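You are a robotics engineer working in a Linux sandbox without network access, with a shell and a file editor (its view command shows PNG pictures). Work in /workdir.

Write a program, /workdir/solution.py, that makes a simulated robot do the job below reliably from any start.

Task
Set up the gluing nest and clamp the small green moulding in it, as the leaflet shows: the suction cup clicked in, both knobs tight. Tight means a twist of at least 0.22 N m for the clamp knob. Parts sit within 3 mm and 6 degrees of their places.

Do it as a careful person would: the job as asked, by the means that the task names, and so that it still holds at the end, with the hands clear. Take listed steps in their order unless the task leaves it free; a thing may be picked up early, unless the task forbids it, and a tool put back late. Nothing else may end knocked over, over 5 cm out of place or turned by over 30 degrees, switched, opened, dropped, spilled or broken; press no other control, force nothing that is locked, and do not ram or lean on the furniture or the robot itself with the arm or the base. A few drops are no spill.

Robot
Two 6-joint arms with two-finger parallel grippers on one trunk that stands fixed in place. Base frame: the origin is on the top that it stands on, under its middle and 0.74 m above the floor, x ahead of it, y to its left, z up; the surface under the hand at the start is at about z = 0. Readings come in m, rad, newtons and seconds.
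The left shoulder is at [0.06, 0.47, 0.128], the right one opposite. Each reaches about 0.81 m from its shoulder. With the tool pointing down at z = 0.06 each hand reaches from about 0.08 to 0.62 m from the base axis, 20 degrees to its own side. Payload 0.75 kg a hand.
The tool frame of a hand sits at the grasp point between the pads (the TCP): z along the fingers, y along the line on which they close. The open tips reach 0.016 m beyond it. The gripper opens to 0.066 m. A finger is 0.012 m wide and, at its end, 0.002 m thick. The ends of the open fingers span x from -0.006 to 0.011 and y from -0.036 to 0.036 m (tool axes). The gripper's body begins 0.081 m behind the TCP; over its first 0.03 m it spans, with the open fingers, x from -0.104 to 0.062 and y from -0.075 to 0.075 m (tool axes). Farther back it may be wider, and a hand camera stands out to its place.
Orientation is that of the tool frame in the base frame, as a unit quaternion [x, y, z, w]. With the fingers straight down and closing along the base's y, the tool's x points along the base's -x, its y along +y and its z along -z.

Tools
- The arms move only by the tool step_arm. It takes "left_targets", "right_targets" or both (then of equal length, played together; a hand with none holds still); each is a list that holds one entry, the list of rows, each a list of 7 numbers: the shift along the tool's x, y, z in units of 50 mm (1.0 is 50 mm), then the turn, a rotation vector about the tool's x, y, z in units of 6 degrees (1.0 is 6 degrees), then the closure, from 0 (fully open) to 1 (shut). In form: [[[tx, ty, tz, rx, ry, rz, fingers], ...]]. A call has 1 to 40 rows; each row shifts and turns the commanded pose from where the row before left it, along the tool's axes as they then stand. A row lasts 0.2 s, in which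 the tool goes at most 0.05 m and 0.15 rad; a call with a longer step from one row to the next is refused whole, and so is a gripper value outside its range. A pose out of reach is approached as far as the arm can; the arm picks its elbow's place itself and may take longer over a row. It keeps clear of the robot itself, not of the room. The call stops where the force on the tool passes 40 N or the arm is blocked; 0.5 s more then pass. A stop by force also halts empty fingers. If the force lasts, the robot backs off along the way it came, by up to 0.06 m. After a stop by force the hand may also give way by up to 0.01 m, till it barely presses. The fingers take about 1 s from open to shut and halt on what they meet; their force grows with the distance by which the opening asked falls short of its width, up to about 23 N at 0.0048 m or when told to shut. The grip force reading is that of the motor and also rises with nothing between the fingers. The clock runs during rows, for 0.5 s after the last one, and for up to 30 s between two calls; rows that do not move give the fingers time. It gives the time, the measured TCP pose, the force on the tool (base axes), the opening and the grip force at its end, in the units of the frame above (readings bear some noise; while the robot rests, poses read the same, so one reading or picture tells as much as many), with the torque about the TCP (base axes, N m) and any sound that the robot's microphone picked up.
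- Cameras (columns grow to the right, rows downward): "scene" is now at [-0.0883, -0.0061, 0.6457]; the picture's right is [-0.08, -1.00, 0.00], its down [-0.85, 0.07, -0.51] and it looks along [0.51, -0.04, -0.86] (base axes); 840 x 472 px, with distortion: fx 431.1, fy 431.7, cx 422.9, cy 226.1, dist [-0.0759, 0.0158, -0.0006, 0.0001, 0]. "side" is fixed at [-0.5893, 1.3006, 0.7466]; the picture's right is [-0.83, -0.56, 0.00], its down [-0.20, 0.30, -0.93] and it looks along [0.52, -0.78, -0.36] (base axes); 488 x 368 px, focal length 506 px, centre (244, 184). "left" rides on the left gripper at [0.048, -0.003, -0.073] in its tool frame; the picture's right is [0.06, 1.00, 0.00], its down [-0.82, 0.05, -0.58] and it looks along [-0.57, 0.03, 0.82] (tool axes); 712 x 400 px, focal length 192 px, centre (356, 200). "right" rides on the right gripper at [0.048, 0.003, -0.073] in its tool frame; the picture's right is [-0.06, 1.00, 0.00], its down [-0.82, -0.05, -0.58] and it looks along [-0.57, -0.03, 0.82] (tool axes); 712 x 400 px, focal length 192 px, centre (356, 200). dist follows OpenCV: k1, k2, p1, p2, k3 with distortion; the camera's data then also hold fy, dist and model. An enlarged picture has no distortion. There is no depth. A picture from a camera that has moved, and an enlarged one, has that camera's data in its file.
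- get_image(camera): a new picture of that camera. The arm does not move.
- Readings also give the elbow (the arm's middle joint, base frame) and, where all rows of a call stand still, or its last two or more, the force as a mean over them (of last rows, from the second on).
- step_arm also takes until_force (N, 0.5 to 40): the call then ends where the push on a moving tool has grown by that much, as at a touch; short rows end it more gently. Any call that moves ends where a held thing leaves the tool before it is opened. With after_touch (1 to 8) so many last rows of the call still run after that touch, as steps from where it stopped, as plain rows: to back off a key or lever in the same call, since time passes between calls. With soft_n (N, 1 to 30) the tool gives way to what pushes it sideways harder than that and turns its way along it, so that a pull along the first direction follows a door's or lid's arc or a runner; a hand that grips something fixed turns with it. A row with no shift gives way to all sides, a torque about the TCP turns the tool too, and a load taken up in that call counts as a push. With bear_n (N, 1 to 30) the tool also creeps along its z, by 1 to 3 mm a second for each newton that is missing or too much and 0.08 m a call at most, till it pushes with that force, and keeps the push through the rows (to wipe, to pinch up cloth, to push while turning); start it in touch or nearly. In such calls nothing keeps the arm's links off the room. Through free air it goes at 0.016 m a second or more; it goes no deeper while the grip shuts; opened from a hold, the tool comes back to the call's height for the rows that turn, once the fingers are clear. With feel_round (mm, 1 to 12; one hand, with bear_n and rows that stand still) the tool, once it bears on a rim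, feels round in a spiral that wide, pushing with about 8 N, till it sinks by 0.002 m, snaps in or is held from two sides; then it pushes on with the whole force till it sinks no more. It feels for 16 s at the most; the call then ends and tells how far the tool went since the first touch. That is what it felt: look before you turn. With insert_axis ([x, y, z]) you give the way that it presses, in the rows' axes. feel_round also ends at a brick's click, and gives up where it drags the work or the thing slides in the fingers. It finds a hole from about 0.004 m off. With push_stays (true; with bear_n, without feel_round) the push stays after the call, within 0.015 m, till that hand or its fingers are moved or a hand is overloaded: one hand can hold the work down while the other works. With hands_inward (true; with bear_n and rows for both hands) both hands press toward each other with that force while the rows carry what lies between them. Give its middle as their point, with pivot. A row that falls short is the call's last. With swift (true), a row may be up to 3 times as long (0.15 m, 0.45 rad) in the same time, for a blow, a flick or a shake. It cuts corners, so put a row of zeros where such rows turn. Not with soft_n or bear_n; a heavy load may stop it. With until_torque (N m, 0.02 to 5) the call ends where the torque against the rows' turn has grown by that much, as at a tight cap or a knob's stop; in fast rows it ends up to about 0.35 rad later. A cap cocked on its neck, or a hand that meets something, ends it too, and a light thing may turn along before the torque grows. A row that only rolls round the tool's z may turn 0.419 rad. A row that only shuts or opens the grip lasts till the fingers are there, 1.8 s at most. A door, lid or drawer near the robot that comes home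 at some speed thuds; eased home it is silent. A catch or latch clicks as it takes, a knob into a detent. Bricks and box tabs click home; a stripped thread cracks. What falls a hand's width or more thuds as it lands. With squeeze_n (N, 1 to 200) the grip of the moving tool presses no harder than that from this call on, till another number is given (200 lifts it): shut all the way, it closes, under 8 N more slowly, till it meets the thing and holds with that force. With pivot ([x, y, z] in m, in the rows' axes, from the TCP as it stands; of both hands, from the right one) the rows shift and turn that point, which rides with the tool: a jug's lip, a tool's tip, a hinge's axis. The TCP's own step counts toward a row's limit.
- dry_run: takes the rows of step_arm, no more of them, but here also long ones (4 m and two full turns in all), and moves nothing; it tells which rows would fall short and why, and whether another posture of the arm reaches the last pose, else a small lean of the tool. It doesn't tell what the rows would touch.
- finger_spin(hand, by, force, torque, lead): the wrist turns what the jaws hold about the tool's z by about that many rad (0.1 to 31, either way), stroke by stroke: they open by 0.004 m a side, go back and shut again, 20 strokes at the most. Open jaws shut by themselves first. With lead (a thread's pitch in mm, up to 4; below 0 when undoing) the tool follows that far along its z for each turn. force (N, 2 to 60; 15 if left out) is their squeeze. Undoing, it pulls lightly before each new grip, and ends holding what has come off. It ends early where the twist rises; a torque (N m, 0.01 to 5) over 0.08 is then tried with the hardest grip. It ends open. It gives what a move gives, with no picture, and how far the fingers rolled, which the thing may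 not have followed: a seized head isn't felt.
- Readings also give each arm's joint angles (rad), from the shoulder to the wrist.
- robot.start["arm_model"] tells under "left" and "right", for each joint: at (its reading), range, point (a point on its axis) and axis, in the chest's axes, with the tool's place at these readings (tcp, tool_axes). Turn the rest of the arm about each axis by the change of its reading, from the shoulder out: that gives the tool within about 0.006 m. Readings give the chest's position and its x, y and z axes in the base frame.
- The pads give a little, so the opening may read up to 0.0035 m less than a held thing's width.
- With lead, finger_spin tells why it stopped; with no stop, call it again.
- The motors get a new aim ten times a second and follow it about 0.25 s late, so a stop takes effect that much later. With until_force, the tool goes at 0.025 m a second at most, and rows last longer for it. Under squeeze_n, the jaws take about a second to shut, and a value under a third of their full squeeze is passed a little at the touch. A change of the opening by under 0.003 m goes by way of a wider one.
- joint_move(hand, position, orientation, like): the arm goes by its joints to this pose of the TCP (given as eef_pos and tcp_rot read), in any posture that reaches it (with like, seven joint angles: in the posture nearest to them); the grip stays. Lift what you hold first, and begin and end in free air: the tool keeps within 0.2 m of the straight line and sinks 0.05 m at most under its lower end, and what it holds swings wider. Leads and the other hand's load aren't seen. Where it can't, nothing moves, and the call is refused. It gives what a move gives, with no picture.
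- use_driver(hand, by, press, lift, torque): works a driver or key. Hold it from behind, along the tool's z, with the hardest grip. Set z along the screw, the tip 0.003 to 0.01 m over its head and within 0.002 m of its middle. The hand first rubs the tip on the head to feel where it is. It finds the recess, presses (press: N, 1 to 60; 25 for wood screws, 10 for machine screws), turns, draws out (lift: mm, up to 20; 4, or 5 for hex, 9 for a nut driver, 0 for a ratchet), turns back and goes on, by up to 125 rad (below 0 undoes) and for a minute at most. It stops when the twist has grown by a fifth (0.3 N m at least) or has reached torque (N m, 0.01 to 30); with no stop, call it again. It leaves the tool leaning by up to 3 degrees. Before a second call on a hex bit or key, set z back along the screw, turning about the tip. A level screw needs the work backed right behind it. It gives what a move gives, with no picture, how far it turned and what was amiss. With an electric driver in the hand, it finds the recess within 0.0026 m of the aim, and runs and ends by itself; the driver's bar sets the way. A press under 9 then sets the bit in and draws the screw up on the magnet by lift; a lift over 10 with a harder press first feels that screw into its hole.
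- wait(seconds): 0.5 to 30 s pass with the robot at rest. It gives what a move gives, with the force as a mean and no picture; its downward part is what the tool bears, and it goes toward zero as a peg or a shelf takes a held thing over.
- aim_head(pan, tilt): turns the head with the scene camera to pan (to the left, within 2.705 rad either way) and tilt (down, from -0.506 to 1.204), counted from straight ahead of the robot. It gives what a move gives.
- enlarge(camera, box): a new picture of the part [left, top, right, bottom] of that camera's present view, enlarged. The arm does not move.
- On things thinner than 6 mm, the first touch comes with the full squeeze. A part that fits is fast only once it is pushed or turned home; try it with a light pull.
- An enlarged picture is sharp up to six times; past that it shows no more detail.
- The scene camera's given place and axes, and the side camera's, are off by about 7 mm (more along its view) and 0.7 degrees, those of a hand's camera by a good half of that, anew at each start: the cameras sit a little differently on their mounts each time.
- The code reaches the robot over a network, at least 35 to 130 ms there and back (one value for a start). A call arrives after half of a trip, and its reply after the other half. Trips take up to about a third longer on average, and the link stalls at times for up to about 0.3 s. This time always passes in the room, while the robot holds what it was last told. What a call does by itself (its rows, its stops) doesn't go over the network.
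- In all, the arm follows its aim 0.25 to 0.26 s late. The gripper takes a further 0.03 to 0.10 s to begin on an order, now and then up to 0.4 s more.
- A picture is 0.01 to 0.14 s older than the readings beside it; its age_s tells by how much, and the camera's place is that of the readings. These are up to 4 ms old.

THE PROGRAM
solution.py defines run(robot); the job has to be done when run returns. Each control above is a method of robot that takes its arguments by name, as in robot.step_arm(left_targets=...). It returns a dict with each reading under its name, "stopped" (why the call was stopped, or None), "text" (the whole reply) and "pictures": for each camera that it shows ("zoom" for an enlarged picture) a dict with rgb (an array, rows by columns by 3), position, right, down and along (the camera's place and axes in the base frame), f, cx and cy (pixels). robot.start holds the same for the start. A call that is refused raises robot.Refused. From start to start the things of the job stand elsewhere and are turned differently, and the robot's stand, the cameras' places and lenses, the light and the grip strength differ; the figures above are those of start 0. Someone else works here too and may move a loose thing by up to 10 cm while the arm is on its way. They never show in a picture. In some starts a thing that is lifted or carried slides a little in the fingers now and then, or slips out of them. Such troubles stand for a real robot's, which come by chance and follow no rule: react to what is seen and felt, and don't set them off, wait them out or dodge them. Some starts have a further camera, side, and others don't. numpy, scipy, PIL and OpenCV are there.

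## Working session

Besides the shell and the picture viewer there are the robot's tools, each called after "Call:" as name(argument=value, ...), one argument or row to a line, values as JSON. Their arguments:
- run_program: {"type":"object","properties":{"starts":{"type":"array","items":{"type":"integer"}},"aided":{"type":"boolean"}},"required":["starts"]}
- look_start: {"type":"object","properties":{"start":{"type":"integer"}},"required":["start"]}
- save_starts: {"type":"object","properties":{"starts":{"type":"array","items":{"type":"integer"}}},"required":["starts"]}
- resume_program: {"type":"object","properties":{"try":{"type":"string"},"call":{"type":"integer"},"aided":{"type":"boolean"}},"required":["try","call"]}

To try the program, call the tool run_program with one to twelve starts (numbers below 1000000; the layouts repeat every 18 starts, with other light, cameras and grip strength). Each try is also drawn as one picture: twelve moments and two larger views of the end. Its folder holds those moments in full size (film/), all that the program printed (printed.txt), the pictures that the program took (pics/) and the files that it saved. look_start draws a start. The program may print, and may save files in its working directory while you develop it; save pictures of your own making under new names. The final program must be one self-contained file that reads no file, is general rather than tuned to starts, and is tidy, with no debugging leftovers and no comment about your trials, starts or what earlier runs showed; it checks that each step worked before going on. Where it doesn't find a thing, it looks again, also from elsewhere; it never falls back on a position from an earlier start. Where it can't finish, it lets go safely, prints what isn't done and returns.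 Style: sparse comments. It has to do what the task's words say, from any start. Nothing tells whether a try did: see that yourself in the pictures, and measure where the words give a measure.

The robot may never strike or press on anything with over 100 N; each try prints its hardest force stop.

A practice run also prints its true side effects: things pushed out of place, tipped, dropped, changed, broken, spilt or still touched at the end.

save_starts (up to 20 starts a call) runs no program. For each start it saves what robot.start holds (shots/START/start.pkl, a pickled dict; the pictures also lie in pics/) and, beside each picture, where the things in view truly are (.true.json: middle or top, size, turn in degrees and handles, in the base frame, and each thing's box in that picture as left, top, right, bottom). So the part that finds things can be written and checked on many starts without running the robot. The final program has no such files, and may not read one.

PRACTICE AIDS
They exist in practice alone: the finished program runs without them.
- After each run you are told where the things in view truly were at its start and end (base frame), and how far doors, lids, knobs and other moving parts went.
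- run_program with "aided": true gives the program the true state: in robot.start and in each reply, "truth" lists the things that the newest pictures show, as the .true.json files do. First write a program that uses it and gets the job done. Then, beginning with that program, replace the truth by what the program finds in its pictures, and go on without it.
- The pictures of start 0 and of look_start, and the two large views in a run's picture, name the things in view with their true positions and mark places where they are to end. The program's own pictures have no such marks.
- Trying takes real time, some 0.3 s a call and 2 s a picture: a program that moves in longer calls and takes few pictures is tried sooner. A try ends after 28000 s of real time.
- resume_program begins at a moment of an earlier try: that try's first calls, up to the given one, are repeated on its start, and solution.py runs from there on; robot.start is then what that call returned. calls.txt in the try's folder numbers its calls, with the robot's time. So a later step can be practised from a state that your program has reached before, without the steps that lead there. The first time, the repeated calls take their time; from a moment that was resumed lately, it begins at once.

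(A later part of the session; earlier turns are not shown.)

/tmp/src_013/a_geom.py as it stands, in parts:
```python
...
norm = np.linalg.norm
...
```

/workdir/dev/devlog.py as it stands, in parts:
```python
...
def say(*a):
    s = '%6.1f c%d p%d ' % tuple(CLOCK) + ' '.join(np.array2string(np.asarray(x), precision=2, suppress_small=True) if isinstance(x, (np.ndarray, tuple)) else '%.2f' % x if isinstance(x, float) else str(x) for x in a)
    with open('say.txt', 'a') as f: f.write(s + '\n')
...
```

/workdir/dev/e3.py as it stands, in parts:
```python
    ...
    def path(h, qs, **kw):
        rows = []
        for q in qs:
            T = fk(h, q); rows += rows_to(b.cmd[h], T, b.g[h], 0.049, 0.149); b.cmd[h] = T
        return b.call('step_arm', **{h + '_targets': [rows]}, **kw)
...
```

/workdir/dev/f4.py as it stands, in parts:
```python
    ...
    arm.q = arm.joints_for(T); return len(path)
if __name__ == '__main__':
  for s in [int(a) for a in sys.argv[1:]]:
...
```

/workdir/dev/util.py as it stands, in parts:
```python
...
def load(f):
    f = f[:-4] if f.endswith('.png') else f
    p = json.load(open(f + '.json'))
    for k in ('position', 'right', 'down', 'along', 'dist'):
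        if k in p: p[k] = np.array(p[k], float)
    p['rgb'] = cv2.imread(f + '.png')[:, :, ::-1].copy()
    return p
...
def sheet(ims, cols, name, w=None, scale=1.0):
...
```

Call:
run_program(
  starts=[1,2,4,5,6,7,8,9,10,11,12,14],
  aided=true,
)

```text
start 1: the program ran to its end; ended at 940 s after 532 calls; force stops 0; side effects: none; picture: runs/018_start1/film.png
truly, at the start (base frame, m): nest pin middle [0.457, 0.008, 0.028], turned 105.0 degrees; nest pin middle [0.462, -0.047, 0.028], turned -167.0 degrees; nest pin middle [0.494, 0.062, 0.01], turned -88.0 degrees; small green moulding middle [0.168, 0.138, 0.011], turned 170.0 degrees; rest block middle [0.66, -0.346, 0.016], turned -4.0 degrees; brass spacer middle [0.457, -0.179, 0.018], turned -166.0 degrees; clamp strap middle [0.125, -0.212, 0.006], turned -142.0 degrees; clamp washer middle [0.478, -0.245, 0.027], turned -90.0 degrees; rest block middle [0.545, -0.447, 0.016], turned -127.0 degrees; brass spacer middle [0.3, -0.283, 0.018], turned 29.0 degrees; clamp strap middle [0.417, -0.438, 0.006], turned -135.0 degrees; clamp washer middle [0.478, -0.295, 0.027], turned -90.0 degrees; suction cup middle [0.551, 0.4, 0.022], turned -8.0 degrees; clamp knob middle [0.29, -0.498, 0.012], turned -128.0 degrees; clamp knob middle [0.464, -0.122, 0.012], turned 130.0 degrees; leaflet middle [0.626, -0.046, 0.133], turned -90.0 degrees
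truly, at the end (base frame, m): nest pin middle [0.296, -0.095, 0.033], turned 90.0 degrees; nest pin middle [0.38, -0.095, 0.033], turned 164.0 degrees; nest pin middle [0.296, -0.005, 0.033], turned -117.0 degrees; small green moulding middle [0.352, -0.05, 0.062], turned -90.0 degrees; rest block middle [0.338, -0.098, 0.036], turned -90.0 degrees; brass spacer middle [0.338, 0.041, 0.038], turned -120.0 degrees; clamp strap middle [0.338, 0.035, 0.061], turned 90.0 degrees; clamp washer middle [0.338, 0.04, 0.07], turned 15.0 degrees; rest block middle [0.338, -0.002, 0.036], turned 90.0 degrees; brass spacer middle [0.338, -0.14, 0.038], turned 0.0 degrees; clamp strap middle [0.338, -0.135, 0.061], turned -90.0 degrees; clamp washer middle [0.339, -0.14, 0.07], turned 15.0 degrees; suction cup middle [0.338, -0.05, 0.03], turned -83.0 degrees; clamp knob middle [0.338, 0.04, 0.084], turned 2.0 degrees; clamp knob middle [0.338, -0.14, 0.084], turned 167.0 degrees

start 2: the program ran to its end; ended at 827 s after 487 calls; force stops 0; side effects: none; picture: runs/018_start2/film.png
truly, at the start (base frame, m): nest pin middle [0.267, 0.176, 0.028], turned 51.0 degrees; nest pin middle [0.485, 0.244, 0.028], turned 145.0 degrees; nest pin middle [0.088, 0.087, 0.028], turned 26.0 degrees; small green moulding middle [0.101, 0.288, 0.011], turned -97.0 degrees; rest block middle [0.039, -0.142, 0.016], turned -152.0 degrees; brass spacer middle [0.103, -0.24, 0.018], turned 106.0 degrees; clamp strap middle [0.33, 0.049, 0.006], turned 80.0 degrees; clamp washer middle [0.328, -0.195, 0.027], turned -90.0 degrees; rest block middle [0.212, -0.223, 0.016], turned -75.0 degrees; brass spacer middle [0.34, -0.339, 0.018], turned -53.0 degrees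; clamp strap middle [0.024, -0.225, 0.006], turned -1.0 degrees; clamp washer middle [0.328, -0.245, 0.027], turned -90.0 degrees; suction cup middle [0.127, 0.146, 0.022], turned -108.0 degrees; clamp knob middle [0.236, -0.422, 0.012], turned -110.0 degrees; clamp knob middle [0.133, -0.301, 0.012], turned 76.0 degrees; leaflet middle [0.471, -0.026, 0.133], turned -88.0 degrees
truly, at the end (base frame, m): nest pin middle [0.146, -0.045, 0.033], turned 51.0 degrees; nest pin middle [0.146, 0.045, 0.033], turned -110.0 degrees; nest pin middle [0.23, -0.045, 0.033], turned 115.0 degrees; small green moulding middle [0.202, 0.001, 0.062], turned -90.0 degrees; rest block middle [0.188, -0.048, 0.036], turned -90.0 degrees; brass spacer middle [0.188, 0.091, 0.038], turned 91.0 degrees; clamp strap middle [0.188, 0.085, 0.061], turned 90.0 degrees; clamp washer middle [0.189, 0.09, 0.07], turned 29.0 degrees; rest block middle [0.188, 0.048, 0.036], turned -90.0 degrees; brass spacer middle [0.188, -0.089, 0.038], turned -67.0 degrees; clamp strap middle [0.189, -0.085, 0.061], turned -91.0 degrees; clamp washer middle [0.188, -0.09, 0.07], turned 30.0 degrees; suction cup middle [0.188, 0.0, 0.03], turned -48.0 degrees; clamp knob middle [0.188, -0.09, 0.084], turned -74.0 degrees; clamp knob middle [0.188, 0.09, 0.084], turned 0.0 degrees

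start 4: the program ran to its end; ended at 470 s after 246 calls; force stops 0; side effects: none; picture: runs/018_start4/film.png
truly, at the start (base frame, m): nest pin middle [0.534, 0.319, 0.028], turned -113.0 degrees; nest pin middle [0.422, 0.408, 0.028], turned -38.0 degrees; nest pin middle [0.336, 0.205, 0.028], turned 58.0 degrees; small green moulding middle [0.1, 0.199, 0.011], turned 104.0 degrees; rest block middle [0.525, -0.258, 0.016], turned -120.0 degrees; brass spacer middle [0.238, -0.172, 0.018], turned -150.0 degrees; clamp strap middle [0.305, -0.242, 0.006], turned 109.0 degrees; clamp washer middle [0.428, -0.195, 0.027], turned -90.0 degrees; rest block middle [0.589, -0.364, 0.016], turned -54.0 degrees; brass spacer middle [0.126, -0.353, 0.018], turned -158.0 degrees; clamp strap middle [0.339, -0.446, 0.006], turned 12.0 degrees; clamp washer middle [0.428, -0.245, 0.027], turned -87.0 degrees; suction cup middle [0.425, 0.055, 0.022], turned 69.0 degrees; clamp knob middle [0.421, -0.329, 0.012], turned 97.0 degrees; clamp knob middle [0.314, -0.344, 0.012], turned 15.0 degrees; leaflet middle [0.573, 0.003, 0.133], turned -92.0 degrees
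truly, at the end (base frame, m): nest pin middle [0.534, 0.319, 0.028], turned -113.0 degrees; nest pin middle [0.422, 0.408, 0.028], turned -38.0 degrees; nest pin middle [0.336, 0.205, 0.028], turned 58.0 degrees; small green moulding middle [0.1, 0.199, 0.011], turned 104.0 degrees; rest block middle [0.525, -0.258, 0.016], turned -120.0 degrees; brass spacer middle [0.238, -0.172, 0.018], turned -150.0 degrees; clamp strap middle [0.305, -0.242, 0.006], turned 109.0 degrees; clamp washer middle [0.428, -0.195, 0.027], turned -90.0 degrees; rest block middle [0.589, -0.364, 0.016], turned -54.0 degrees; brass spacer middle [0.126, -0.353, 0.018], turned -158.0 degrees; clamp strap middle [0.339, -0.446, 0.006], turned 12.0 degrees; clamp washer middle [0.428, -0.245, 0.027], turned -87.0 degrees; suction cup middle [0.294, 0.302, 0.022], turned 31.0 degrees; clamp knob middle [0.421, -0.329, 0.012], turned 97.0 degrees; clamp knob middle [0.314, -0.344, 0.012], turned 15.0 degrees
Stopped: the suction cup is not where it was. Not fitted: suction cup, rest block, rest block, nest pin, nest pin, nest pin, moulding, spacer, spacer, strap, strap, washer, washer, knob, knob.

start 5: the program ran to its end; ended at 841 s after 498 calls; force stops 0; side effects: none; picture: runs/018_start5/film.png
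truly, at the start (base frame, m): nest pin middle [0.506, 0.381, 0.028], turned 98.0 degrees; nest pin middle [0.42, 0.019, 0.028], turned -159.0 degrees; nest pin middle [0.511, 0.319, 0.028], turned 67.0 degrees; small green moulding middle [0.272, 0.239, 0.011], turned 74.0 degrees; rest block middle [0.223, -0.337, 0.016], turned 12.0 degrees; brass spacer middle [0.203, -0.439, 0.018], turned 111.0 degrees; clamp strap middle [0.327, -0.169, 0.006], turned -1.0 degrees; clamp washer middle [0.428, -0.195, 0.027], turned -90.0 degrees; rest block middle [0.101, -0.274, 0.016], turned -118.0 degrees; brass spacer middle [0.456, -0.325, 0.018], turned -151.0 degrees; clamp strap middle [0.37, -0.337, 0.006], turned -50.0 degrees; clamp washer middle [0.428, -0.245, 0.027], turned -90.0 degrees; suction cup middle [0.411, 0.083, 0.022], turned -38.0 degrees; clamp knob middle [0.274, -0.237, 0.012], turned 1.0 degrees; clamp knob middle [0.208, -0.182, 0.012], turned -77.0 degrees; leaflet middle [0.564, 0.044, 0.133], turned -90.0 degrees
truly, at the end (base frame, m): nest pin middle [0.33, -0.045, 0.033], turned 53.0 degrees; nest pin middle [0.246, -0.045, 0.033], turned -174.0 degrees; nest pin middle [0.246, 0.045, 0.033], turned -8.0 degrees; small green moulding middle [0.302, 0.0, 0.062], turned -90.0 degrees; rest block middle [0.288, 0.048, 0.036], turned 90.0 degrees; brass spacer middle [0.288, -0.089, 0.038], turned 172.0 degrees; clamp strap middle [0.288, -0.086, 0.061], turned -90.0 degrees; clamp washer middle [0.288, -0.09, 0.07], turned 15.0 degrees; rest block middle [0.288, -0.047, 0.036], turned -90.0 degrees; brass spacer middle [0.288, 0.091, 0.038], turned -30.0 degrees; clamp strap middle [0.288, 0.086, 0.061], turned 90.0 degrees; clamp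 washer middle [0.288, 0.09, 0.07], turned -15.0 degrees; suction cup middle [0.288, 0.0, 0.03], turned -67.0 degrees; clamp knob middle [0.288, 0.09, 0.084], turned 107.0 degrees; clamp knob middle [0.288, -0.09, 0.083], turned -151.0 degrees

start 6: the program ran to its end; ended at 1750 s after 898 calls; force stops 0; side effects: none; picture: runs/018_start6/film.png
truly, at the start (base frame, m): nest pin middle [0.246, 0.414, 0.028], turned -116.0 degrees; nest pin middle [0.409, 0.336, 0.028], turned -3.0 degrees; nest pin middle [0.38, 0.056, 0.028], turned -122.0 degrees; small green moulding middle [0.159, 0.248, 0.011], turned 13.0 degrees; rest block middle [0.199, -0.547, 0.016], turned 114.0 degrees; brass spacer middle [0.422, -0.417, 0.018], turned -155.0 degrees; clamp strap middle [0.18, -0.229, 0.006], turned -175.0 degrees; clamp washer middle [0.386, -0.227, 0.015], turned -97.0 degrees; rest block middle [0.315, -0.267, 0.016], turned 17.0 degrees; brass spacer middle [0.386, -0.467, 0.018], turned -165.0 degrees; clamp strap middle [0.179, -0.308, 0.006], turned -16.0 degrees; clamp washer middle [0.37, -0.271, 0.015], turned -87.0 degrees; suction cup middle [0.433, 0.206, 0.01], turned -113.0 degrees; clamp knob middle [0.263, -0.348, 0.012], turned 124.0 degrees; clamp knob middle [0.341, -0.4, 0.012], turned 130.0 degrees; leaflet middle [0.527, -0.042, 0.133], turned -91.0 degrees
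truly, at the end (base frame, m): nest pin middle [0.196, -0.005, 0.033], turned -161.0 degrees; nest pin middle [0.196, -0.095, 0.033], turned 102.0 degrees; nest pin middle [0.28, -0.095, 0.033], turned -18.0 degrees; small green moulding middle [0.252, -0.051, 0.062], turned -90.0 degrees; rest block middle [0.238, -0.098, 0.036], turned -90.0 degrees; brass spacer middle [0.238, -0.14, 0.038], turned -34.0 degrees; clamp strap middle [0.238, 0.036, 0.061], turned 90.0 degrees; clamp washer middle [0.238, 0.041, 0.07], turned -82.0 degrees; rest block middle [0.238, -0.002, 0.036], turned 90.0 degrees; brass spacer middle [0.238, 0.04, 0.038], turned -30.0 degrees; clamp strap middle [0.238, -0.136, 0.061], turned -90.0 degrees; clamp washer middle [0.239, -0.14, 0.07], turned -57.0 degrees; suction cup middle [0.238, -0.05, 0.03], turned -131.0 degrees; clamp knob middle [0.395, -0.384, 0.015], turned -166.0 degrees; clamp knob middle [0.238, 0.04, 0.084], turned -114.0 degrees
Stopped: no knob was found. Not fitted: knob.

start 7: the program ran to its end; ended at 965 s after 546 calls; force stops 0; side effects: none; picture: runs/018_start7/film.png
truly, at the start (base frame, m): nest pin middle [0.392, 0.406, 0.028], turned 83.0 degrees; nest pin middle [0.478, 0.013, 0.028], turned 27.0 degrees; nest pin middle [0.4, 0.481, 0.01], turned -142.0 degrees; small green moulding middle [0.249, 0.305, 0.011], turned -45.0 degrees; rest block middle [0.182, -0.016, 0.016], turned -66.0 degrees; brass spacer middle [0.177, -0.214, 0.018], turned 81.0 degrees; clamp strap middle [0.677, -0.167, 0.006], turned -156.0 degrees; clamp washer middle [0.478, -0.145, 0.027], turned -90.0 degrees; rest block middle [0.487, -0.286, 0.016], turned -149.0 degrees; brass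 spacer middle [0.307, -0.166, 0.018], turned -16.0 degrees; clamp strap middle [0.393, -0.282, 0.006], turned 76.0 degrees; clamp washer middle [0.478, -0.195, 0.027], turned -90.0 degrees; suction cup middle [0.387, 0.471, 0.022], turned 49.0 degrees; clamp knob middle [0.155, -0.344, 0.012], turned -43.0 degrees; clamp knob middle [0.248, -0.349, 0.012], turned 100.0 degrees; leaflet middle [0.619, 0.162, 0.133], turned -91.0 degrees
truly, at the end (base frame, m): nest pin middle [0.38, 0.005, 0.033], turned 38.0 degrees; nest pin middle [0.296, 0.005, 0.033], turned 28.0 degrees; nest pin middle [0.296, 0.095, 0.033], turned 154.0 degrees; small green moulding middle [0.351, 0.051, 0.062], turned -90.0 degrees; rest block middle [0.338, 0.098, 0.036], turned 90.0 degrees; brass spacer middle [0.338, 0.14, 0.038], turned 68.0 degrees; clamp strap middle [0.338, -0.035, 0.061], turned -90.0 degrees; clamp washer middle [0.338, 0.14, 0.07], turned 14.0 degrees; rest block middle [0.338, 0.002, 0.036], turned -89.0 degrees; brass spacer middle [0.338, -0.04, 0.038], turned -61.0 degrees; clamp strap middle [0.338, 0.136, 0.061], turned 90.0 degrees; clamp washer middle [0.338, -0.039, 0.07], turned 15.0 degrees; suction cup middle [0.338, 0.05, 0.03], turned 20.0 degrees; clamp knob middle [0.338, -0.04, 0.084], turned -136.0 degrees; clamp knob middle [0.338, 0.14, 0.084], turned -132.0 degrees

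start 8: the program ran to its end; ended at 907 s after 547 calls; force stops 0; side effects: none; picture: runs/018_start8/film.png
truly, at the start (base frame, m): nest pin middle [0.372, 0.402, 0.01], turned 178.0 degrees; nest pin middle [0.375, 0.075, 0.028], turned -82.0 degrees; nest pin middle [0.441, 0.208, 0.028], turned -37.0 degrees; small green moulding middle [0.193, 0.215, 0.011], turned 129.0 degrees; rest block middle [0.351, -0.352, 0.016], turned 94.0 degrees; brass spacer middle [0.381, -0.056, 0.018], turned -114.0 degrees; clamp strap middle [0.213, -0.526, 0.006], turned 9.0 degrees; clamp washer middle [0.378, -0.245, 0.027], turned -90.0 degrees; rest block middle [0.45, -0.281, 0.016], turned 93.0 degrees; brass spacer middle [0.384, -0.428, 0.018], turned 49.0 degrees; clamp strap middle [0.368, -0.169, 0.006], turned 148.0 degrees; clamp washer middle [0.378, -0.295, 0.027], turned -90.0 degrees; suction cup middle [0.38, 0.0, 0.022], turned -128.0 degrees; clamp knob middle [0.526, -0.378, 0.012], turned -105.0 degrees; clamp knob middle [0.33, -0.443, 0.012], turned -10.0 degrees; leaflet middle [0.523, -0.04, 0.133], turned -90.0 degrees
truly, at the end (base frame, m): nest pin middle [0.196, -0.005, 0.033], turned 132.0 degrees; nest pin middle [0.28, -0.095, 0.033], turned 7.0 degrees; nest pin middle [0.196, -0.095, 0.033], turned -98.0 degrees; small green moulding middle [0.252, -0.05, 0.062], turned -90.0 degrees; rest block middle [0.238, -0.002, 0.036], turned -90.0 degrees; brass spacer middle [0.238, -0.14, 0.038], turned -127.0 degrees; clamp strap middle [0.238, -0.136, 0.061], turned -90.0 degrees; clamp washer middle [0.238, -0.14, 0.07], turned 30.0 degrees; rest block middle [0.238, -0.098, 0.036], turned -90.0 degrees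; brass spacer middle [0.238, 0.041, 0.038], turned 123.0 degrees; clamp strap middle [0.238, 0.036, 0.061], turned 90.0 degrees; clamp washer middle [0.238, 0.041, 0.07], turned -15.0 degrees; suction cup middle [0.238, -0.05, 0.03], turned -142.0 degrees; clamp knob middle [0.238, -0.14, 0.084], turned 155.0 degrees; clamp knob middle [0.238, 0.04, 0.084], turned -107.0 degrees

start 9: the program ran to its end; ended at 1114 s after 620 calls; force stops 0; side effects: none; picture: runs/018_start9/film.png
truly, at the start (base frame, m): nest pin middle [0.615, 0.306, 0.028], turned -50.0 degrees; nest pin middle [0.407, 0.231, 0.028], turned 152.0 degrees; nest pin middle [0.571, 0.415, 0.01], turned 93.0 degrees; small green moulding middle [0.274, 0.341, 0.011], turned 172.0 degrees; rest block middle [0.464, 0.021, 0.016], turned 32.0 degrees; brass spacer middle [0.284, -0.377, 0.018], turned 132.0 degrees; clamp strap middle [0.148, -0.053, 0.006], turned 60.0 degrees; clamp washer middle [0.478, -0.145, 0.027], turned -90.0 degrees; rest block middle [0.355, -0.364, 0.016], turned -118.0 degrees; brass spacer middle [0.286, -0.306, 0.018], turned -1.0 degrees; clamp strap middle [0.159, -0.272, 0.006], turned -5.0 degrees; clamp washer middle [0.478, -0.195, 0.027], turned -90.0 degrees; suction cup middle [0.112, 0.111, 0.022], turned -117.0 degrees; clamp knob middle [0.388, -0.134, 0.012], turned 94.0 degrees; clamp knob middle [0.509, -0.341, 0.012], turned -21.0 degrees; leaflet middle [0.618, 0.049, 0.133], turned -89.0 degrees
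truly, at the end (base frame, m): nest pin middle [0.296, 0.005, 0.033], turned 55.0 degrees; nest pin middle [0.38, 0.005, 0.033], turned 151.0 degrees; nest pin middle [0.296, 0.095, 0.033], turned 71.0 degrees; small green moulding middle [0.352, 0.049, 0.062], turned -90.0 degrees; rest block middle [0.338, 0.002, 0.036], turned 90.0 degrees; brass spacer middle [0.338, -0.041, 0.038], turned -138.0 degrees; clamp strap middle [0.338, 0.136, 0.061], turned 90.0 degrees; clamp washer middle [0.338, 0.141, 0.07], turned 0.0 degrees; rest block middle [0.338, 0.098, 0.036], turned 90.0 degrees; brass spacer middle [0.339, 0.14, 0.038], turned -2.0 degrees; clamp strap middle [0.338, -0.035, 0.061], turned -90.0 degrees; clamp washer middle [0.338, -0.04, 0.07], turned -15.0 degrees; suction cup middle [0.338, 0.05, 0.03], turned -13.0 degrees; clamp knob middle [0.338, -0.04, 0.084], turned 88.0 degrees; clamp knob middle [0.338, 0.14, 0.084], turned 77.0 degrees

start 10: the program ran to its end; ended at 939 s after 559 calls; force stops 0; side effects: none; picture: runs/018_start10/film.png
truly, at the start (base frame, m): nest pin middle [0.355, 0.058, 0.028], turned -108.0 degrees; nest pin middle [0.45, 0.22, 0.028], turned -174.0 degrees; nest pin middle [0.464, 0.366, 0.028], turned -58.0 degrees; small green moulding middle [0.208, 0.285, 0.011], turned 119.0 degrees; rest block middle [0.354, -0.38, 0.016], turned -134.0 degrees; brass spacer middle [0.223, -0.212, 0.018], turned -110.0 degrees; clamp strap middle [0.305, -0.286, 0.006], turned 179.0 degrees; clamp washer middle [0.384, -0.179, 0.02], turned -95.0 degrees; rest block middle [0.204, -0.35, 0.016], turned 83.0 degrees; brass spacer middle [0.385, -0.471, 0.018], turned -179.0 degrees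; clamp strap middle [0.36, -0.03, 0.006], turned -86.0 degrees; clamp washer middle [0.378, -0.245, 0.027], turned -90.0 degrees; suction cup middle [0.335, -0.102, 0.022], turned -134.0 degrees; clamp knob middle [0.103, -0.224, 0.012], turned 27.0 degrees; clamp knob middle [0.101, -0.321, 0.012], turned 45.0 degrees; leaflet middle [0.525, -0.041, 0.133], turned -92.0 degrees
truly, at the end (base frame, m): nest pin middle [0.28, -0.045, 0.033], turned -107.0 degrees; nest pin middle [0.196, 0.045, 0.033], turned 6.0 degrees; nest pin middle [0.196, -0.045, 0.033], turned -103.0 degrees; small green moulding middle [0.252, 0.0, 0.062], turned -90.0 degrees; rest block middle [0.238, 0.048, 0.036], turned 90.0 degrees; brass spacer middle [0.238, 0.09, 0.038], turned -125.0 degrees; clamp strap middle [0.238, -0.086, 0.061], turned -90.0 degrees; clamp washer middle [0.238, -0.09, 0.07], turned 105.0 degrees; rest block middle [0.238, -0.048, 0.036], turned 90.0 degrees; brass spacer middle [0.239, -0.09, 0.038], turned -45.0 degrees; clamp strap middle [0.238, 0.086, 0.061], turned 89.0 degrees; clamp washer middle [0.238, 0.09, 0.07], turned 15.0 degrees; suction cup middle [0.238, 0.0, 0.03], turned -30.0 degrees; clamp knob middle [0.238, 0.09, 0.084], turned -28.0 degrees; clamp knob middle [0.238, -0.09, 0.084], turned -146.0 degrees

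start 11: the program ran to its end; ended at 1028 s after 593 calls; force stops 0; side effects: none; picture: runs/018_start11/film.png
truly, at the start (base frame, m): nest pin middle [0.112, 0.142, 0.028], turned 64.0 degrees; nest pin middle [0.315, 0.247, 0.01], turned -162.0 degrees; nest pin middle [0.372, 0.114, 0.028], turned 27.0 degrees; small green moulding middle [0.252, 0.44, 0.011], turned 125.0 degrees; rest block middle [0.181, -0.367, 0.016], turned 165.0 degrees; brass spacer middle [0.253, -0.124, 0.018], turned 75.0 degrees; clamp strap middle [0.385, -0.003, 0.006], turned 84.0 degrees; clamp washer middle [0.378, -0.145, 0.027], turned -90.0 degrees; rest block middle [0.342, -0.378, 0.016], turned -174.0 degrees; brass spacer middle [0.246, -0.402, 0.018], turned -149.0 degrees; clamp strap middle [0.507, -0.24, 0.006], turned 108.0 degrees; clamp washer middle [0.378, -0.195, 0.027], turned -90.0 degrees; suction cup middle [0.431, 0.294, 0.01], turned 77.0 degrees; clamp knob middle [0.415, -0.366, 0.012], turned -142.0 degrees; clamp knob middle [0.096, -0.019, 0.012], turned -155.0 degrees; leaflet middle [0.528, 0.042, 0.133], turned -89.0 degrees
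truly, at the end (base frame, m): nest pin middle [0.28, 0.005, 0.033], turned 154.0 degrees; nest pin middle [0.196, 0.095, 0.033], turned 34.0 degrees; nest pin middle [0.196, 0.005, 0.033], turned 12.0 degrees; small green moulding middle [0.252, 0.049, 0.062], turned -90.0 degrees; rest block middle [0.238, 0.002, 0.036], turned -90.0 degrees; brass spacer middle [0.238, 0.14, 0.038], turned 45.0 degrees; clamp strap middle [0.238, 0.136, 0.061], turned 89.0 degrees; clamp washer middle [0.238, -0.04, 0.07], turned 15.0 degrees; rest block middle [0.238, 0.098, 0.036], turned -90.0 degrees; brass spacer middle [0.238, -0.04, 0.038], turned -135.0 degrees; clamp strap middle [0.238, -0.035, 0.061], turned -90.0 degrees; clamp washer middle [0.238, 0.14, 0.07], turned 15.0 degrees; suction cup middle [0.238, 0.05, 0.03], turned 65.0 degrees; clamp knob middle [0.238, -0.04, 0.084], turned -89.0 degrees; clamp knob middle [0.238, 0.14, 0.083], turned 128.0 degrees

start 12: the program ran to its end; ended at 860 s after 502 calls; force stops 0; side effects: none; picture: runs/018_start12/film.png
truly, at the start (base frame, m): nest pin middle [0.487, 0.07, 0.028], turned 178.0 degrees; nest pin middle [0.614, 0.226, 0.028], turned 30.0 degrees; nest pin middle [0.337, 0.383, 0.028], turned -71.0 degrees; small green moulding middle [0.25, 0.226, 0.011], turned -85.0 degrees; rest block middle [0.269, -0.385, 0.016], turned 27.0 degrees; brass spacer middle [0.455, -0.181, 0.018], turned -170.0 degrees; clamp strap middle [0.108, -0.235, 0.006], turned -61.0 degrees; clamp washer middle [0.478, -0.245, 0.027], turned -90.0 degrees; rest block middle [0.307, -0.467, 0.016], turned 64.0 degrees; brass spacer middle [0.566, -0.308, 0.018], turned -9.0 degrees;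 clamp strap middle [0.207, -0.482, 0.006], turned -86.0 degrees; clamp washer middle [0.478, -0.295, 0.027], turned -90.0 degrees; suction cup middle [0.299, 0.334, 0.022], turned -173.0 degrees; clamp knob middle [0.486, -0.487, 0.012], turned 127.0 degrees; clamp knob middle [0.34, -0.29, 0.012], turned -180.0 degrees; leaflet middle [0.631, -0.046, 0.133], turned -89.0 degrees
truly, at the end (base frame, m): nest pin middle [0.38, -0.095, 0.033], turned -78.0 degrees; nest pin middle [0.296, -0.005, 0.033], turned 119.0 degrees; nest pin middle [0.296, -0.095, 0.033], turned 4.0 degrees; small green moulding middle [0.353, -0.05, 0.062], turned -90.0 degrees; rest block middle [0.338, -0.002, 0.036], turned 90.0 degrees; brass spacer middle [0.339, 0.04, 0.038], turned -80.0 degrees; clamp strap middle [0.338, 0.036, 0.061], turned 90.0 degrees; clamp washer middle [0.338, 0.041, 0.07], turned 15.0 degrees; rest block middle [0.338, -0.098, 0.036], turned 90.0 degrees; brass spacer middle [0.338, -0.14, 0.038], turned -25.0 degrees; clamp strap middle [0.339, -0.135, 0.061], turned -90.0 degrees; clamp washer middle [0.338, -0.14, 0.07], turned -15.0 degrees; suction cup middle [0.338, -0.05, 0.03], turned 141.0 degrees; clamp knob middle [0.338, 0.04, 0.083], turned -122.0 degrees; clamp knob middle [0.338, -0.14, 0.084], turned -137.0 degrees

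start 14: the program ran to its end; ended at 544 s after 252 calls; force stops 0; side effects: none; picture: runs/018_start14/film.png
truly, at the start (base frame, m): nest pin middle [0.466, 0.151, 0.01], turned -174.0 degrees; nest pin middle [0.401, 0.265, 0.028], turned 127.0 degrees; nest pin middle [0.383, 0.333, 0.01], turned -96.0 degrees; small green moulding middle [0.236, 0.34, 0.011], turned -149.0 degrees; rest block middle [0.467, -0.023, 0.016], turned 93.0 degrees; brass spacer middle [0.487, -0.412, 0.018], turned 168.0 degrees; clamp strap middle [0.386, -0.23, 0.006], turned -151.0 degrees; clamp washer middle [0.478, -0.145, 0.027], turned -90.0 degrees; rest block middle [0.364, -0.133, 0.016], turned -123.0 degrees; brass spacer middle [0.284, -0.4, 0.018], turned 160.0 degrees; clamp strap middle [0.239, -0.154, 0.006], turned 151.0 degrees; clamp washer middle [0.478, -0.195, 0.027], turned -90.0 degrees; suction cup middle [0.465, 0.112, 0.022], turned -119.0 degrees; clamp knob middle [0.136, -0.297, 0.012], turned -82.0 degrees; clamp knob middle [0.193, 0.01, 0.012], turned -69.0 degrees; leaflet middle [0.619, 0.06, 0.133], turned -88.0 degrees
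truly, at the end (base frame, m): nest pin middle [0.466, 0.151, 0.01], turned -174.0 degrees; nest pin middle [0.401, 0.265, 0.028], turned 127.0 degrees; nest pin middle [0.383, 0.333, 0.01], turned -96.0 degrees; small green moulding middle [0.236, 0.34, 0.011], turned -149.0 degrees; rest block middle [0.467, -0.023, 0.016], turned 93.0 degrees; brass spacer middle [0.487, -0.412, 0.018], turned 168.0 degrees; clamp strap middle [0.386, -0.23, 0.006], turned -151.0 degrees; clamp washer middle [0.478, -0.145, 0.027], turned -90.0 degrees; rest block middle [0.364, -0.133, 0.016], turned -123.0 degrees; brass spacer middle [0.284, -0.4, 0.018], turned 160.0 degrees; clamp strap middle [0.239, -0.154, 0.006], turned 151.0 degrees; clamp washer middle [0.478, -0.195, 0.027], turned -90.0 degrees; suction cup middle [0.134, 0.083, 0.022], turned 83.0 degrees; clamp knob middle [0.136, -0.297, 0.012], turned -82.0 degrees; clamp knob middle [0.193, 0.01, 0.012], turned -69.0 degrees
Stopped: the suction cup is not in the hand. Not fitted: suction cup, rest block, rest block, nest pin, nest pin, nest pin, moulding, spacer, spacer, strap, strap, washer, washer, knob, knob.
```

```bash
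cd /workdir; for s in 4 14; do echo == $s; sed -n '/PLAN suction/,$p' runs/018_start$s/say.txt | cut -c1-170 | head -45; done
```

```text
== 4
  61.6 c43 p31 PLAN suction cup left 0.20 from [413.54  74.68  21.8 ] direct tilt 10.00 open 42.00
  70.5 c46 p32   sight suction cup 0.09 5 [15.45  0.08] z 0.29 1.00
  70.5 c46 p32 TROUBLE advance the suction cup is not where it was
  70.5 c46 p32 HUNT ['suction cup'] [0.41 0.07 0.03]
  74.6 c49 p34 seed suction cup [418. 144.] 0.38 0.88 84 [-1.   43.51]
  74.6 c49 p34 PLAN suction cup left 0.09 from [424.36 142.78  21.76] [280.  320.   43.5] tilt 0.95 open 42.00
  97.3 c51 p35   sight suction cup 0.85 109 [0.95 1.94] z 44.36 -1.00
 104.6 c56 p35   width 23.10 of 26.00 miss [ 0.78 -1.22]
 107.7 c59 p36   in hand 0.82 89 [ 0.22  0.21 -0.32 -0.01 -0.11 -0.  ] w 23.10
 113.6 c61 p37   in hand 0.80 86 [-0.12  0.01 -0.01 -0.12 -0.21 -0.  ] w 23.10
 122.1 c67 p37 PLAN suction cup left 0.00 from [280.   320.    21.75] [280.  320.   43.5] tilt 0.00 open 42.00
 136.4 c69 p38   sight suction cup 0.86 107 [0.99 0.97] z 44.25 -1.00
 143.6 c73 p38   width 22.40 of 26.00 miss [0.14 1.25]
 146.7 c76 p39   in hand 0.80 86 [ 0.08  0.21 -0.26  0.1  -0.24 -0.  ] w 22.40
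 148.6 c78 p40   in hand 0.80 86 [ 0.05 -0.02 -0.16  0.06 -0.05 -0.  ] w 22.40
 157.2 c84 p40 PLAN suction cup left 0.00 from [280.   320.    21.75] [280.  320.   43.5] tilt 0.00 open 42.00
 170.9 c86 p41   sight suction cup 0.83 105 [1.21 0.86] z 44.30 -1.00
 178.7 c91 p41   width 23.30 of 26.00 miss [ 1.4  -1.43]
 182.1 c94 p42   in hand 0.81 87 [-0.62  0.23 -0.29 -0.26 -0.43 -0.  ] w 23.30
 184.2 c96 p43   in hand 0.81 87 [ 0.05 -0.03 -0.12  0.06 -0.04  0.  ] w 23.30
 192.7 c102 p43 PLAN suction cup left 0.00 from [280.   320.    21.75] [280.  320.   43.5] tilt 0.00 open 42.00
 205.9 c104 p44   sight suction cup 0.86 108 [0.73 0.85] z 44.05 -1.00
 213.7 c109 p44   width 23.30 of 26.00 miss [ 0.79 -1.61]
 216.8 c112 p45   in hand 0.80 86 [ 0.18  0.19 -0.31  0.24 -0.33  0.  ] w 23.30
 218.8 c114 p46   in hand 0.81 88 [ 0.08 -0.   -0.16  0.01 -0.06 -0.  ] w 23.30
 227.1 c120 p46 PLAN suction cup left 0.00 from [280.   320.    21.75] [280.  320.   43.5] tilt 0.00 open 42.00
 239.8 c122 p47   sight suction cup 0.86 108 [0.8  1.02] z 44.26 -1.00
 247.6 c127 p47   width 23.10 of 26.00 miss [ 0.91 -0.92]
 250.9 c130 p48   in hand 0.81 88 [ 0.34  0.15 -0.24  0.02 -0.19  0.  ] w 23.10
 252.8 c132 p49   in hand 0.82 89 [ 0.08 -0.01 -0.26  0.   -0.08  0.  ] w 23.10
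 261.2 c138 p49 PLAN suction cup left 0.00 from [280.   320.    21.75] [280.  320.   43.5] tilt 0.00 open 42.00
 274.4 c140 p50   sight suction cup 0.86 108 [0.98 0.88] z 44.03 -1.00
 282.4 c145 p50   width 23.30 of 26.00 miss [ 0.44 -1.69]
 285.5 c148 p51   in hand 0.78 85 [ 0.36  0.19 -0.47 -0.01 -0.42 -0.  ] w 23.30
 287.5 c150 p52   in hand 0.81 88 [-0.03 -0.01  0.12  0.04  0.06  0.  ] w 23.30
 296.1 c156 p52 PLAN suction cup left 0.00 from [280.   320.    21.75] [280.  320.   43.5] tilt 0.00 open 42.00
 309.0 c158 p53   sight suction cup 0.85 107 [0.98 0.95] z 44.43 -1.00
 316.7 c163 p53   width 22.90 of 26.00 miss [ 1.16 -0.51]
 319.9 c166 p54   in hand 0.78 84 [-0.07  0.2  -0.01  0.08 -0.26 -0.  ] w 22.90
 321.9 c168 p55   in hand 0.79 85 [ 0.03  0.   -0.07 -0.01  0.   -0.  ] w 22.90
 330.5 c174 p55 PLAN suction cup left 0.00 from [280.   320.    21.75] [280.  320.   43.5] tilt 0.00 open 42.00
 343.5 c176 p56   sight suction cup 0.85 106 [1.43 0.98] z 44.38 -1.00
 350.4 c180 p56   width 22.70 of 26.00 miss [0.55 0.5 ]
 353.5 c183 p57   in hand 0.79 86 [ 0.29  0.19  0.05 -0.01 -0.27 -0.  ] w 22.70
 355.4 c185 p58   in hand 0.81 88 [ 0.03 -0.   -0.1   0.   -0.01 -0.  ] w 22.70
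== 14
  88.4 c51 p37 PLAN suction cup left 0.02 from [470.47 109.5   21.83] direct tilt 0.19 open 42.00
  96.8 c53 p38   sight suction cup 0.29 14 [20.87  0.69] z 0.19 1.00
  96.8 c53 p38 TROUBLE advance the suction cup is not where it was
  96.8 c53 p38 HUNT ['suction cup'] [0.47 0.11 0.03]
 100.8 c56 p40 seed suction cup [446.  56.] 0.10 1.00 42 [-1.   43.32]
 100.8 c56 p40 PLAN suction cup left 0.21 from [456.61  55.91  21.57] [160.  160.   43.5] tilt 10.35 open 42.00
 129.0 c58 p41   sight suction cup 0.87 106 [0.65 0.58] z 43.95 -1.00
 135.7 c62 p41   width 22.40 of 26.00 miss [0.16 1.43]
 138.8 c65 p42   in hand 0.86 96 [ 0.52  0.15 -0.75  0.11 -0.66 -0.02] w 22.40
 143.1 c67 p43   in hand 0.86 96 [-0.1   0.    0.32  0.07  0.19 -0.01] w 22.40
 151.8 c73 p43 PLAN suction cup left 0.00 from [160.   160.    21.75] [160.  160.   43.5] tilt 0.00 open 42.00
 168.9 c75 p44   sight suction cup 0.87 108 [1.36 0.77] z 44.26 -1.00
 176.8 c80 p44   width 23.20 of 26.00 miss [ 0.63 -0.79]
 179.9 c83 p45   in hand 0.82 90 [ 0.43  0.15 -0.67 -0.29 -0.34 -0.  ] w 23.20
 181.9 c85 p46   in hand 0.82 90 [ 0.07 -0.04 -0.15  0.07 -0.09  0.  ] w 23.20
 191.3 c92 p46 PLAN suction cup left 0.00 from [160.   160.    21.75] [160.  160.   43.5] tilt 0.00 open 42.00
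 208.2 c94 p47   sight suction cup 0.87 108 [1.1  0.81] z 44.34 -1.00
 216.1 c99 p47   width 23.20 of 26.00 miss [ 0.55 -0.41]
 219.2 c102 p48   in hand 0.78 86 [ 0.45  0.17 -0.75  0.03 -0.25 -0.  ] w 23.20
 221.3 c104 p49   in hand 0.83 91 [-0.   -0.    0.01  0.01 -0.1  -0.  ] w 23.20
 229.7 c110 p49 PLAN suction cup left 0.00 from [160.   160.    21.75] [160.  160.   43.5] tilt 0.00 open 42.00
 245.3 c112 p50   sight suction cup 0.87 108 [1.5  0.71] z 44.49 -1.00
 253.1 c117 p50   width 23.20 of 26.00 miss [ 0.17 -0.49]
 256.3 c120 p51   in hand 0.80 88 [ 0.28  0.14 -0.57 -0.21 -0.49 -0.  ] w 23.20
 258.3 c122 p52   in hand 0.81 89 [ 0.01 -0.02 -0.03  0.05 -0.11  0.  ] w 23.20
 266.7 c128 p52 PLAN suction cup left 0.00 from [160.   160.    21.75] [160.  160.   43.5] tilt 0.00 open 42.00
 282.6 c130 p53   sight suction cup 0.86 107 [1.5  0.81] z 44.52 -1.00
 290.4 c135 p53   width 23.20 of 26.00 miss [ 0.21 -0.97]
 293.6 c138 p54   in hand 0.80 88 [ 0.02  0.19 -0.28  0.1  -0.26 -0.  ] w 23.20
 295.6 c140 p55   in hand 0.81 89 [ 0.06 -0.02 -0.17  0.02 -0.17 -0.  ] w 23.20
 304.6 c146 p55 PLAN suction cup left 0.00 from [160.   160.    21.75] [160.  160.   43.5] tilt 0.00 open 42.00
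 320.8 c148 p56   sight suction cup 0.86 108 [1.41 0.82] z 44.46 -1.00
 328.7 c153 p56   width 23.20 of 26.00 miss [ 0.77 -0.48]
 331.8 c156 p57   in hand 0.81 89 [ 0.42  0.14 -0.44 -0.06 -0.29  0.  ] w 23.20
 333.8 c158 p58   in hand 0.81 89 [ 0.03 -0.01 -0.03  0.01 -0.05  0.  ] w 23.20
 342.2 c164 p58 PLAN suction cup left 0.00 from [160.   160.    21.75] [160.  160.   43.5] tilt 0.00 open 42.00
 358.4 c166 p59   sight suction cup 0.86 107 [1.38 0.91] z 44.78 -1.00
 366.3 c171 p59   width 23.20 of 26.00 miss [ 0.54 -0.85]
 370.1 c173 p59    TEXT step_arm stopped in row 5 (left hand): the held thing left the tool; the commanded pose is now the measured one
 370.1 c173 p59 TROUBLE advance the left arm was stopped (stopped in row 5 (left hand): the held thing left the tool; the commanded pose is now the measured one)
 373.3 c175 p59 TROUBLE put_aside the suction cup is not in the hand
 373.3 c175 p59 HUNT ['suction cup'] [0.14 0.08 0.03]
 375.7 c178 p61 seed suction cup [158. 168.] 0.20 0.87 125 [-1.   44.34]
 375.7 c178 p61 PLAN suction cup left 0.07 from [159.43 160.09  22.59] [140.   80.   43.5] tilt 0.26 open 42.00
 395.1 c180 p62   sight suction cup 0.85 106 [0.47 0.84] z 44.74 -1.00
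```

```bash
cd /workdir/dev && cat > show.py <<'E'
"""show.py run pic... : sheet of program pictures by their p-number; prints truth names matching -t"""
from util import *
import sys
def pics(run):
    fs = sorted((f for f in glob.glob('/workdir/runs/%s/pics/*.png' % run) if not os.path.basename(f).startswith('000_')), key=lambda f: int(os.path.basename(f).split('_')[0]))
    return fs
def truth_at(run, call, name):
    L = pickle.load(open('/workdir/runs/%s/log.pkl' % run, 'rb')); out = None
    for e in L:
        if e['tag'] == 'call' and e['call'] <= call and 'truth' in e['r']:
            t = [t for t in e['r']['truth'] if name in t['name']]
            if t: out = e['call'], t
    return out
if __name__ == '__main__':
    ims = []
    for a in sys.argv[1:]:
        if '_' in a: fs = pics(a); continue
        im = cv2.imread(fs[int(a) - 1])[:, :, ::-1].copy(); im = cv2.resize(im, (712, int(712 * im.shape[0] / im.shape[1]))); cv2.putText(im, a, (8, 24), 0, 0.8, (255, 255, 0), 2); ims.append(im)
    sheet(ims, 2, '/tmp/s.png', w=1300)
E
python3 show.py 018_start4 32 34 35 36 018_start14 40 41; python3 -c "
from show import *
print(truth_at('018_start4',40,'cup')); print(truth_at('018_start4',51,'cup')); print(truth_at('018_start14',58,'cup')); print(len(pics('018_start4')))"; tail -1 ../runs/018_start4/say.txt | cut -c1-40
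```

```text
(40, [{'name': 'suction cup', 'centre': [0.425, 0.055, 0.022], 'size': [0.028, 0.028, 0.043], 'yaw': 69.0, 'tilt': 0, 'foot_top_z': [0.0, 0.043]}])
(51, [{'name': 'suction cup', 'centre': [0.436, 0.123, 0.022], 'size': [0.028, 0.028, 0.043], 'yaw': -89.0, 'tilt': 180, 'foot_top_z': [0.0, 0.043]}])
(58, [{'name': 'suction cup', 'centre': [0.451, 0.058, 0.022], 'size': [0.028, 0.028, 0.043], 'yaw': 89.0, 'tilt': 180, 'foot_top_z': [0.0, 0.043]}])
67
 458.6 c239 p67   in hand 0.80 87 [ 0.06
```

```bash
cd /workdir/dev && cat > events.py <<'E'
"""events.py run... : troubles with the truth of that kind before and after"""
from show import *
import re
for run in sys.argv[1:]:
    run = os.path.basename(run); lines = open('/workdir/runs/%s/say.txt' % run).read().split('\n')
    print('==', run, lines[-2][:14], 'blocked', sum('BLOCKED' in l for l in lines))
    n = 0
    for l in lines:
        if 'TROUBLE' in l and 'put_aside' not in l:
            n += 1
            if n < 7: print(l[:130])
E
python3 events.py ../runs/018*; python3 - <<'E'
from show import *
for run in sorted(glob.glob('/workdir/runs/01[38]_*')):
    L = pickle.load(open(run+'/log.pkl','rb')); last={}
    # first big jump of a thing that is far from both hands
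    prev=None
    for e in L:
        if e['tag']!='call' or 'truth' not in e['r']: continue
        tr=e['r']['truth']
        if prev is not None and len(prev)==len(tr):
            for a,b in zip(prev,tr):
                if a['name']==b['name'] and a['centre'][2]<0.031 and b['centre'][2]<0.031 and np.linalg.norm(np.subtract(a['centre'],b['centre']))>0.02 and e['call']<1000 and 'pin' not in a['name']: print(os.path.basename(run), e['call'], a['name'], a['centre'], a['tilt'], '->', b['centre'], b['tilt'])
        prev=tr
E
```

```text
== 018_start1  935.3 c531 p1 blocked 1
== 018_start10  934.0 c558 p1 blocked 4
   4.8 c8 p5 TROUBLE look_round the washer holder was not found
== 018_start11 1022.9 c592 p1 blocked 6
 424.4 c251 p90 TROUBLE advance the moulding is not where it was
 565.0 c335 p112 TROUBLE advance the spacer cannot be set down as it is held
== 018_start12  855.6 c501 p1 blocked 0
== 018_start14  530.3 c245 p7 blocked 0
  96.8 c53 p38 TROUBLE advance the suction cup is not where it was
 370.1 c173 p59 TROUBLE advance the left arm was stopped (stopped in row 5 (left hand): the held thing left the tool; the commande
== 018_start2  820.5 c486 p1 blocked 0
== 018_start4  458.6 c239 p6 blocked 0
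  70.5 c46 p32 TROUBLE advance the suction cup is not where it was
== 018_start5  836.4 c497 p1 blocked 0
== 018_start6 1745.5 c897 p4 blocked 2
 832.4 c471 p127 TROUBLE advance the knob sits badly in the hand
 848.3 c479 p129 TROUBLE advance the knob is not where it was
 952.0 c525 p164 TROUBLE advance no knob was found
1039.8 c562 p188 TROUBLE advance no knob was found
1128.0 c604 p218 TROUBLE advance no knob was found
1213.4 c644 p246 TROUBLE advance no knob was found
== 018_start7  960.0 c545 p1 blocked 2
== 018_start8  902.4 c546 p1 blocked 2
== 018_start9 1109.2 c619 p1 blocked 3
018_start14 52 suction cup [0.465, 0.112, 0.022] 0 -> [0.451, 0.058, 0.022] 180
```

```bash
cd /workdir/dev && grep -n "" ../runs/018_start6/say.txt | sed -n '/c46[0-9] /,/c48[5-9] /p' | cut -c1-170 | head -30; grep "seed knob" ../runs/018_start6/say.txt | sed -n '3,14p' | cut -c1-120; python3 -c "
from show import *
for c in (462,466,469,471,475,479,490): print(truth_at('018_start6',c,'knob'))"; python3 show.py 018_start6 124 125 127 128 129 131; ls ../runs/009_start2
```

```text
231: 829.0 c468 p126   width 34.10 of 35.00 miss [10.36 -3.14]
232: 832.4 c471 p127   in hand 0.35 51 [ -2.12   0.29   2.3    1.61 -17.74  -0.11] w 34.10
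233: 832.4 c471 p127   in hand 0.35 51 [ -2.14   0.32   2.27   1.5  -18.03  -0.12] w 34.10
234: 832.4 c471 p127   in hand 0.34 50 [ -2.26   0.35   2.52   0.5  -17.64  -0.12] w 34.10
235: 832.4 c471 p127 TROUBLE advance the knob sits badly in the hand
236: 836.7 c473 p128   in hand 0.30 44 [-1.44  0.62 -1.49  1.96 -2.83 -0.01] w 34.10
237: 836.7 c473 p128   in hand 0.36 53 [ -2.09   0.3    2.25   2.12 -18.09  -0.12] w 34.10
238: 836.7 c473 p128   in hand 0.38 57 [ -2.41   0.55   2.54  -0.44 -18.5   -0.13] w 34.10
239: 836.7 c473 p128 TROUBLE put_aside the knob sits badly in the hand
240: 844.5 c477 p128 PLAN knob right 0.05 from [ 404.14 -382.19   12.05] direct tilt 0.69 open 51.00
241: 848.3 c479 p129   sight knob 0.39 65 [ 8.36 88.71] z 17.76 0.01
242: 848.3 c479 p129 TROUBLE advance the knob is not where it was
243: 848.3 c479 p129 HUNT ['knob'] [ 0.4  -0.38  0.03]
244: 856.5 c482 p131 seed knob [ 406. -372.] 0.96 0.41 70 [ 0.   17.91]
245: 856.5 c483 p132 seed knob [ 402. -388.] 0.35 0.43 73 [ 0.  18.1]
246: 856.5 c484 p133 seed knob [ 398. -358.] 0.33 0.42 72 [-0.   17.92]
247: 856.5 c485 p134 seed knob [ 422. -370.] 0.21 0.43 73 [-0.   17.59]
 856.5 c482 p131 seed knob [ 406. -372.] 0.96 0.41 70 [ 0.   17.91]
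 856.5 c483 p132 seed knob [ 402. -388.] 0.35 0.43 73 [ 0.  18.1]
 856.5 c484 p133 seed knob [ 398. -358.] 0.33 0.42 72 [-0.   17.92]
 856.5 c485 p134 seed knob [ 422. -370.] 0.21 0.43 73 [-0.   17.59]
 856.5 c486 p135 seed knob [ 388. -374.] 0.13 0.43 72 [-0.   17.67]
 872.7 c489 p137 seed knob [ 418. -390.] 0.82 0.29 51 [-0.01 17.96]
 872.7 c490 p138 seed knob [ 402. -396.] 0.20 0.26 46 [ 0.01 17.96]
 872.7 c491 p139 seed knob [184. -48.] 0.16 0.32 54 [-0.26 42.2 ]
 872.7 c492 p140 seed knob [ 434. -386.] 0.12 0.23 40 [-0.   17.89]
 885.8 c495 p142 seed knob [ 406. -394.] 0.88 0.39 66 [ 0.06 17.15]
 885.8 c496 p143 seed knob [ 392. -404.] 0.28 0.38 64 [ 0.07 17.74]
 885.8 c497 p144 seed knob [ 420. -386.] 0.20 0.34 57 [ 0.06 16.92]
(462, [{'name': 'clamp knob', 'centre': [0.269, -0.34, 0.015], 'size': [0.036, 0.036, 0.023], 'yaw': 135.0, 'tilt': 44, 'foot_top_z': [-0.009, 0.038]}, {'name': 'clamp knob', 'centre': [0.238, 0.04, 0.084], 'size': [0.036, 0.036, 0.023], 'yaw': -114.0, 'tilt': 0, 'foot_top_z': [0.072, 0.095]}])
(466, [{'name': 'clamp knob', 'centre': [0.269, -0.34, 0.015], 'size': [0.036, 0.036, 0.023], 'yaw': 135.0, 'tilt': 44, 'foot_top_z': [-0.009, 0.038]}, {'name': 'clamp knob', 'centre': [0.238, 0.04, 0.084], 'size': [0.036, 0.036, 0.023], 'yaw': -114.0, 'tilt': 0, 'foot_top_z': [0.072, 0.095]}])
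(469, [{'name': 'clamp knob', 'centre': [0.279, -0.333, 0.02], 'size': [0.036, 0.036, 0.023], 'yaw': 133.0, 'tilt': 43, 'foot_top_z': [-0.004, 0.043]}, {'name': 'clamp knob', 'centre': [0.238, 0.04, 0.084], 'size': [0.036, 0.036, 0.023], 'yaw': -114.0, 'tilt': 0, 'foot_top_z': [0.072, 0.095]}])
(471, [{'name': 'clamp knob', 'centre': [0.278, -0.333, 0.047], 'size': [0.036, 0.036, 0.023], 'yaw': 137.0, 'tilt': 43, 'foot_top_z': [0.024, 0.071]}, {'name': 'clamp knob', 'centre': [0.238, 0.04, 0.084], 'size': [0.036, 0.036, 0.023], 'yaw': -114.0, 'tilt': 0, 'foot_top_z': [0.072, 0.095]}])
(475, [{'name': 'clamp knob', 'centre': [0.395, -0.384, 0.015], 'size': [0.036, 0.036, 0.023], 'yaw': -166.0, 'tilt': 44, 'foot_top_z': [-0.009, 0.038]}, {'name': 'clamp knob', 'centre': [0.238, 0.04, 0.084], 'size': [0.036, 0.036, 0.023], 'yaw': -114.0, 'tilt': 0, 'foot_top_z': [0.072, 0.095]}])
(479, [{'name': 'clamp knob', 'centre': [0.395, -0.384, 0.015], 'size': [0.036, 0.036, 0.023], 'yaw': -166.0, 'tilt': 44, 'foot_top_z': [-0.009, 0.038]}, {'name': 'clamp knob', 'centre': [0.238, 0.04, 0.084], 'size': [0.036, 0.036, 0.023], 'yaw': -114.0, 'tilt': 0, 'foot_top_z': [0.072, 0.095]}])
(490, [{'name': 'clamp knob', 'centre': [0.395, -0.384, 0.015], 'size': [0.036, 0.036, 0.023], 'yaw': -166.0, 'tilt': 44, 'foot_top_z': [-0.009, 0.038]}, {'name': 'clamp knob', 'centre': [0.238, 0.04, 0.084], 'size': [0.036, 0.036, 0.023], 'yaw': -114.0, 'tilt': 0, 'foot_top_z': [0.072, 0.095]}])
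calls.txt
film
film.png
log.pkl
pics
printed.txt
say.txt
solution.py
```

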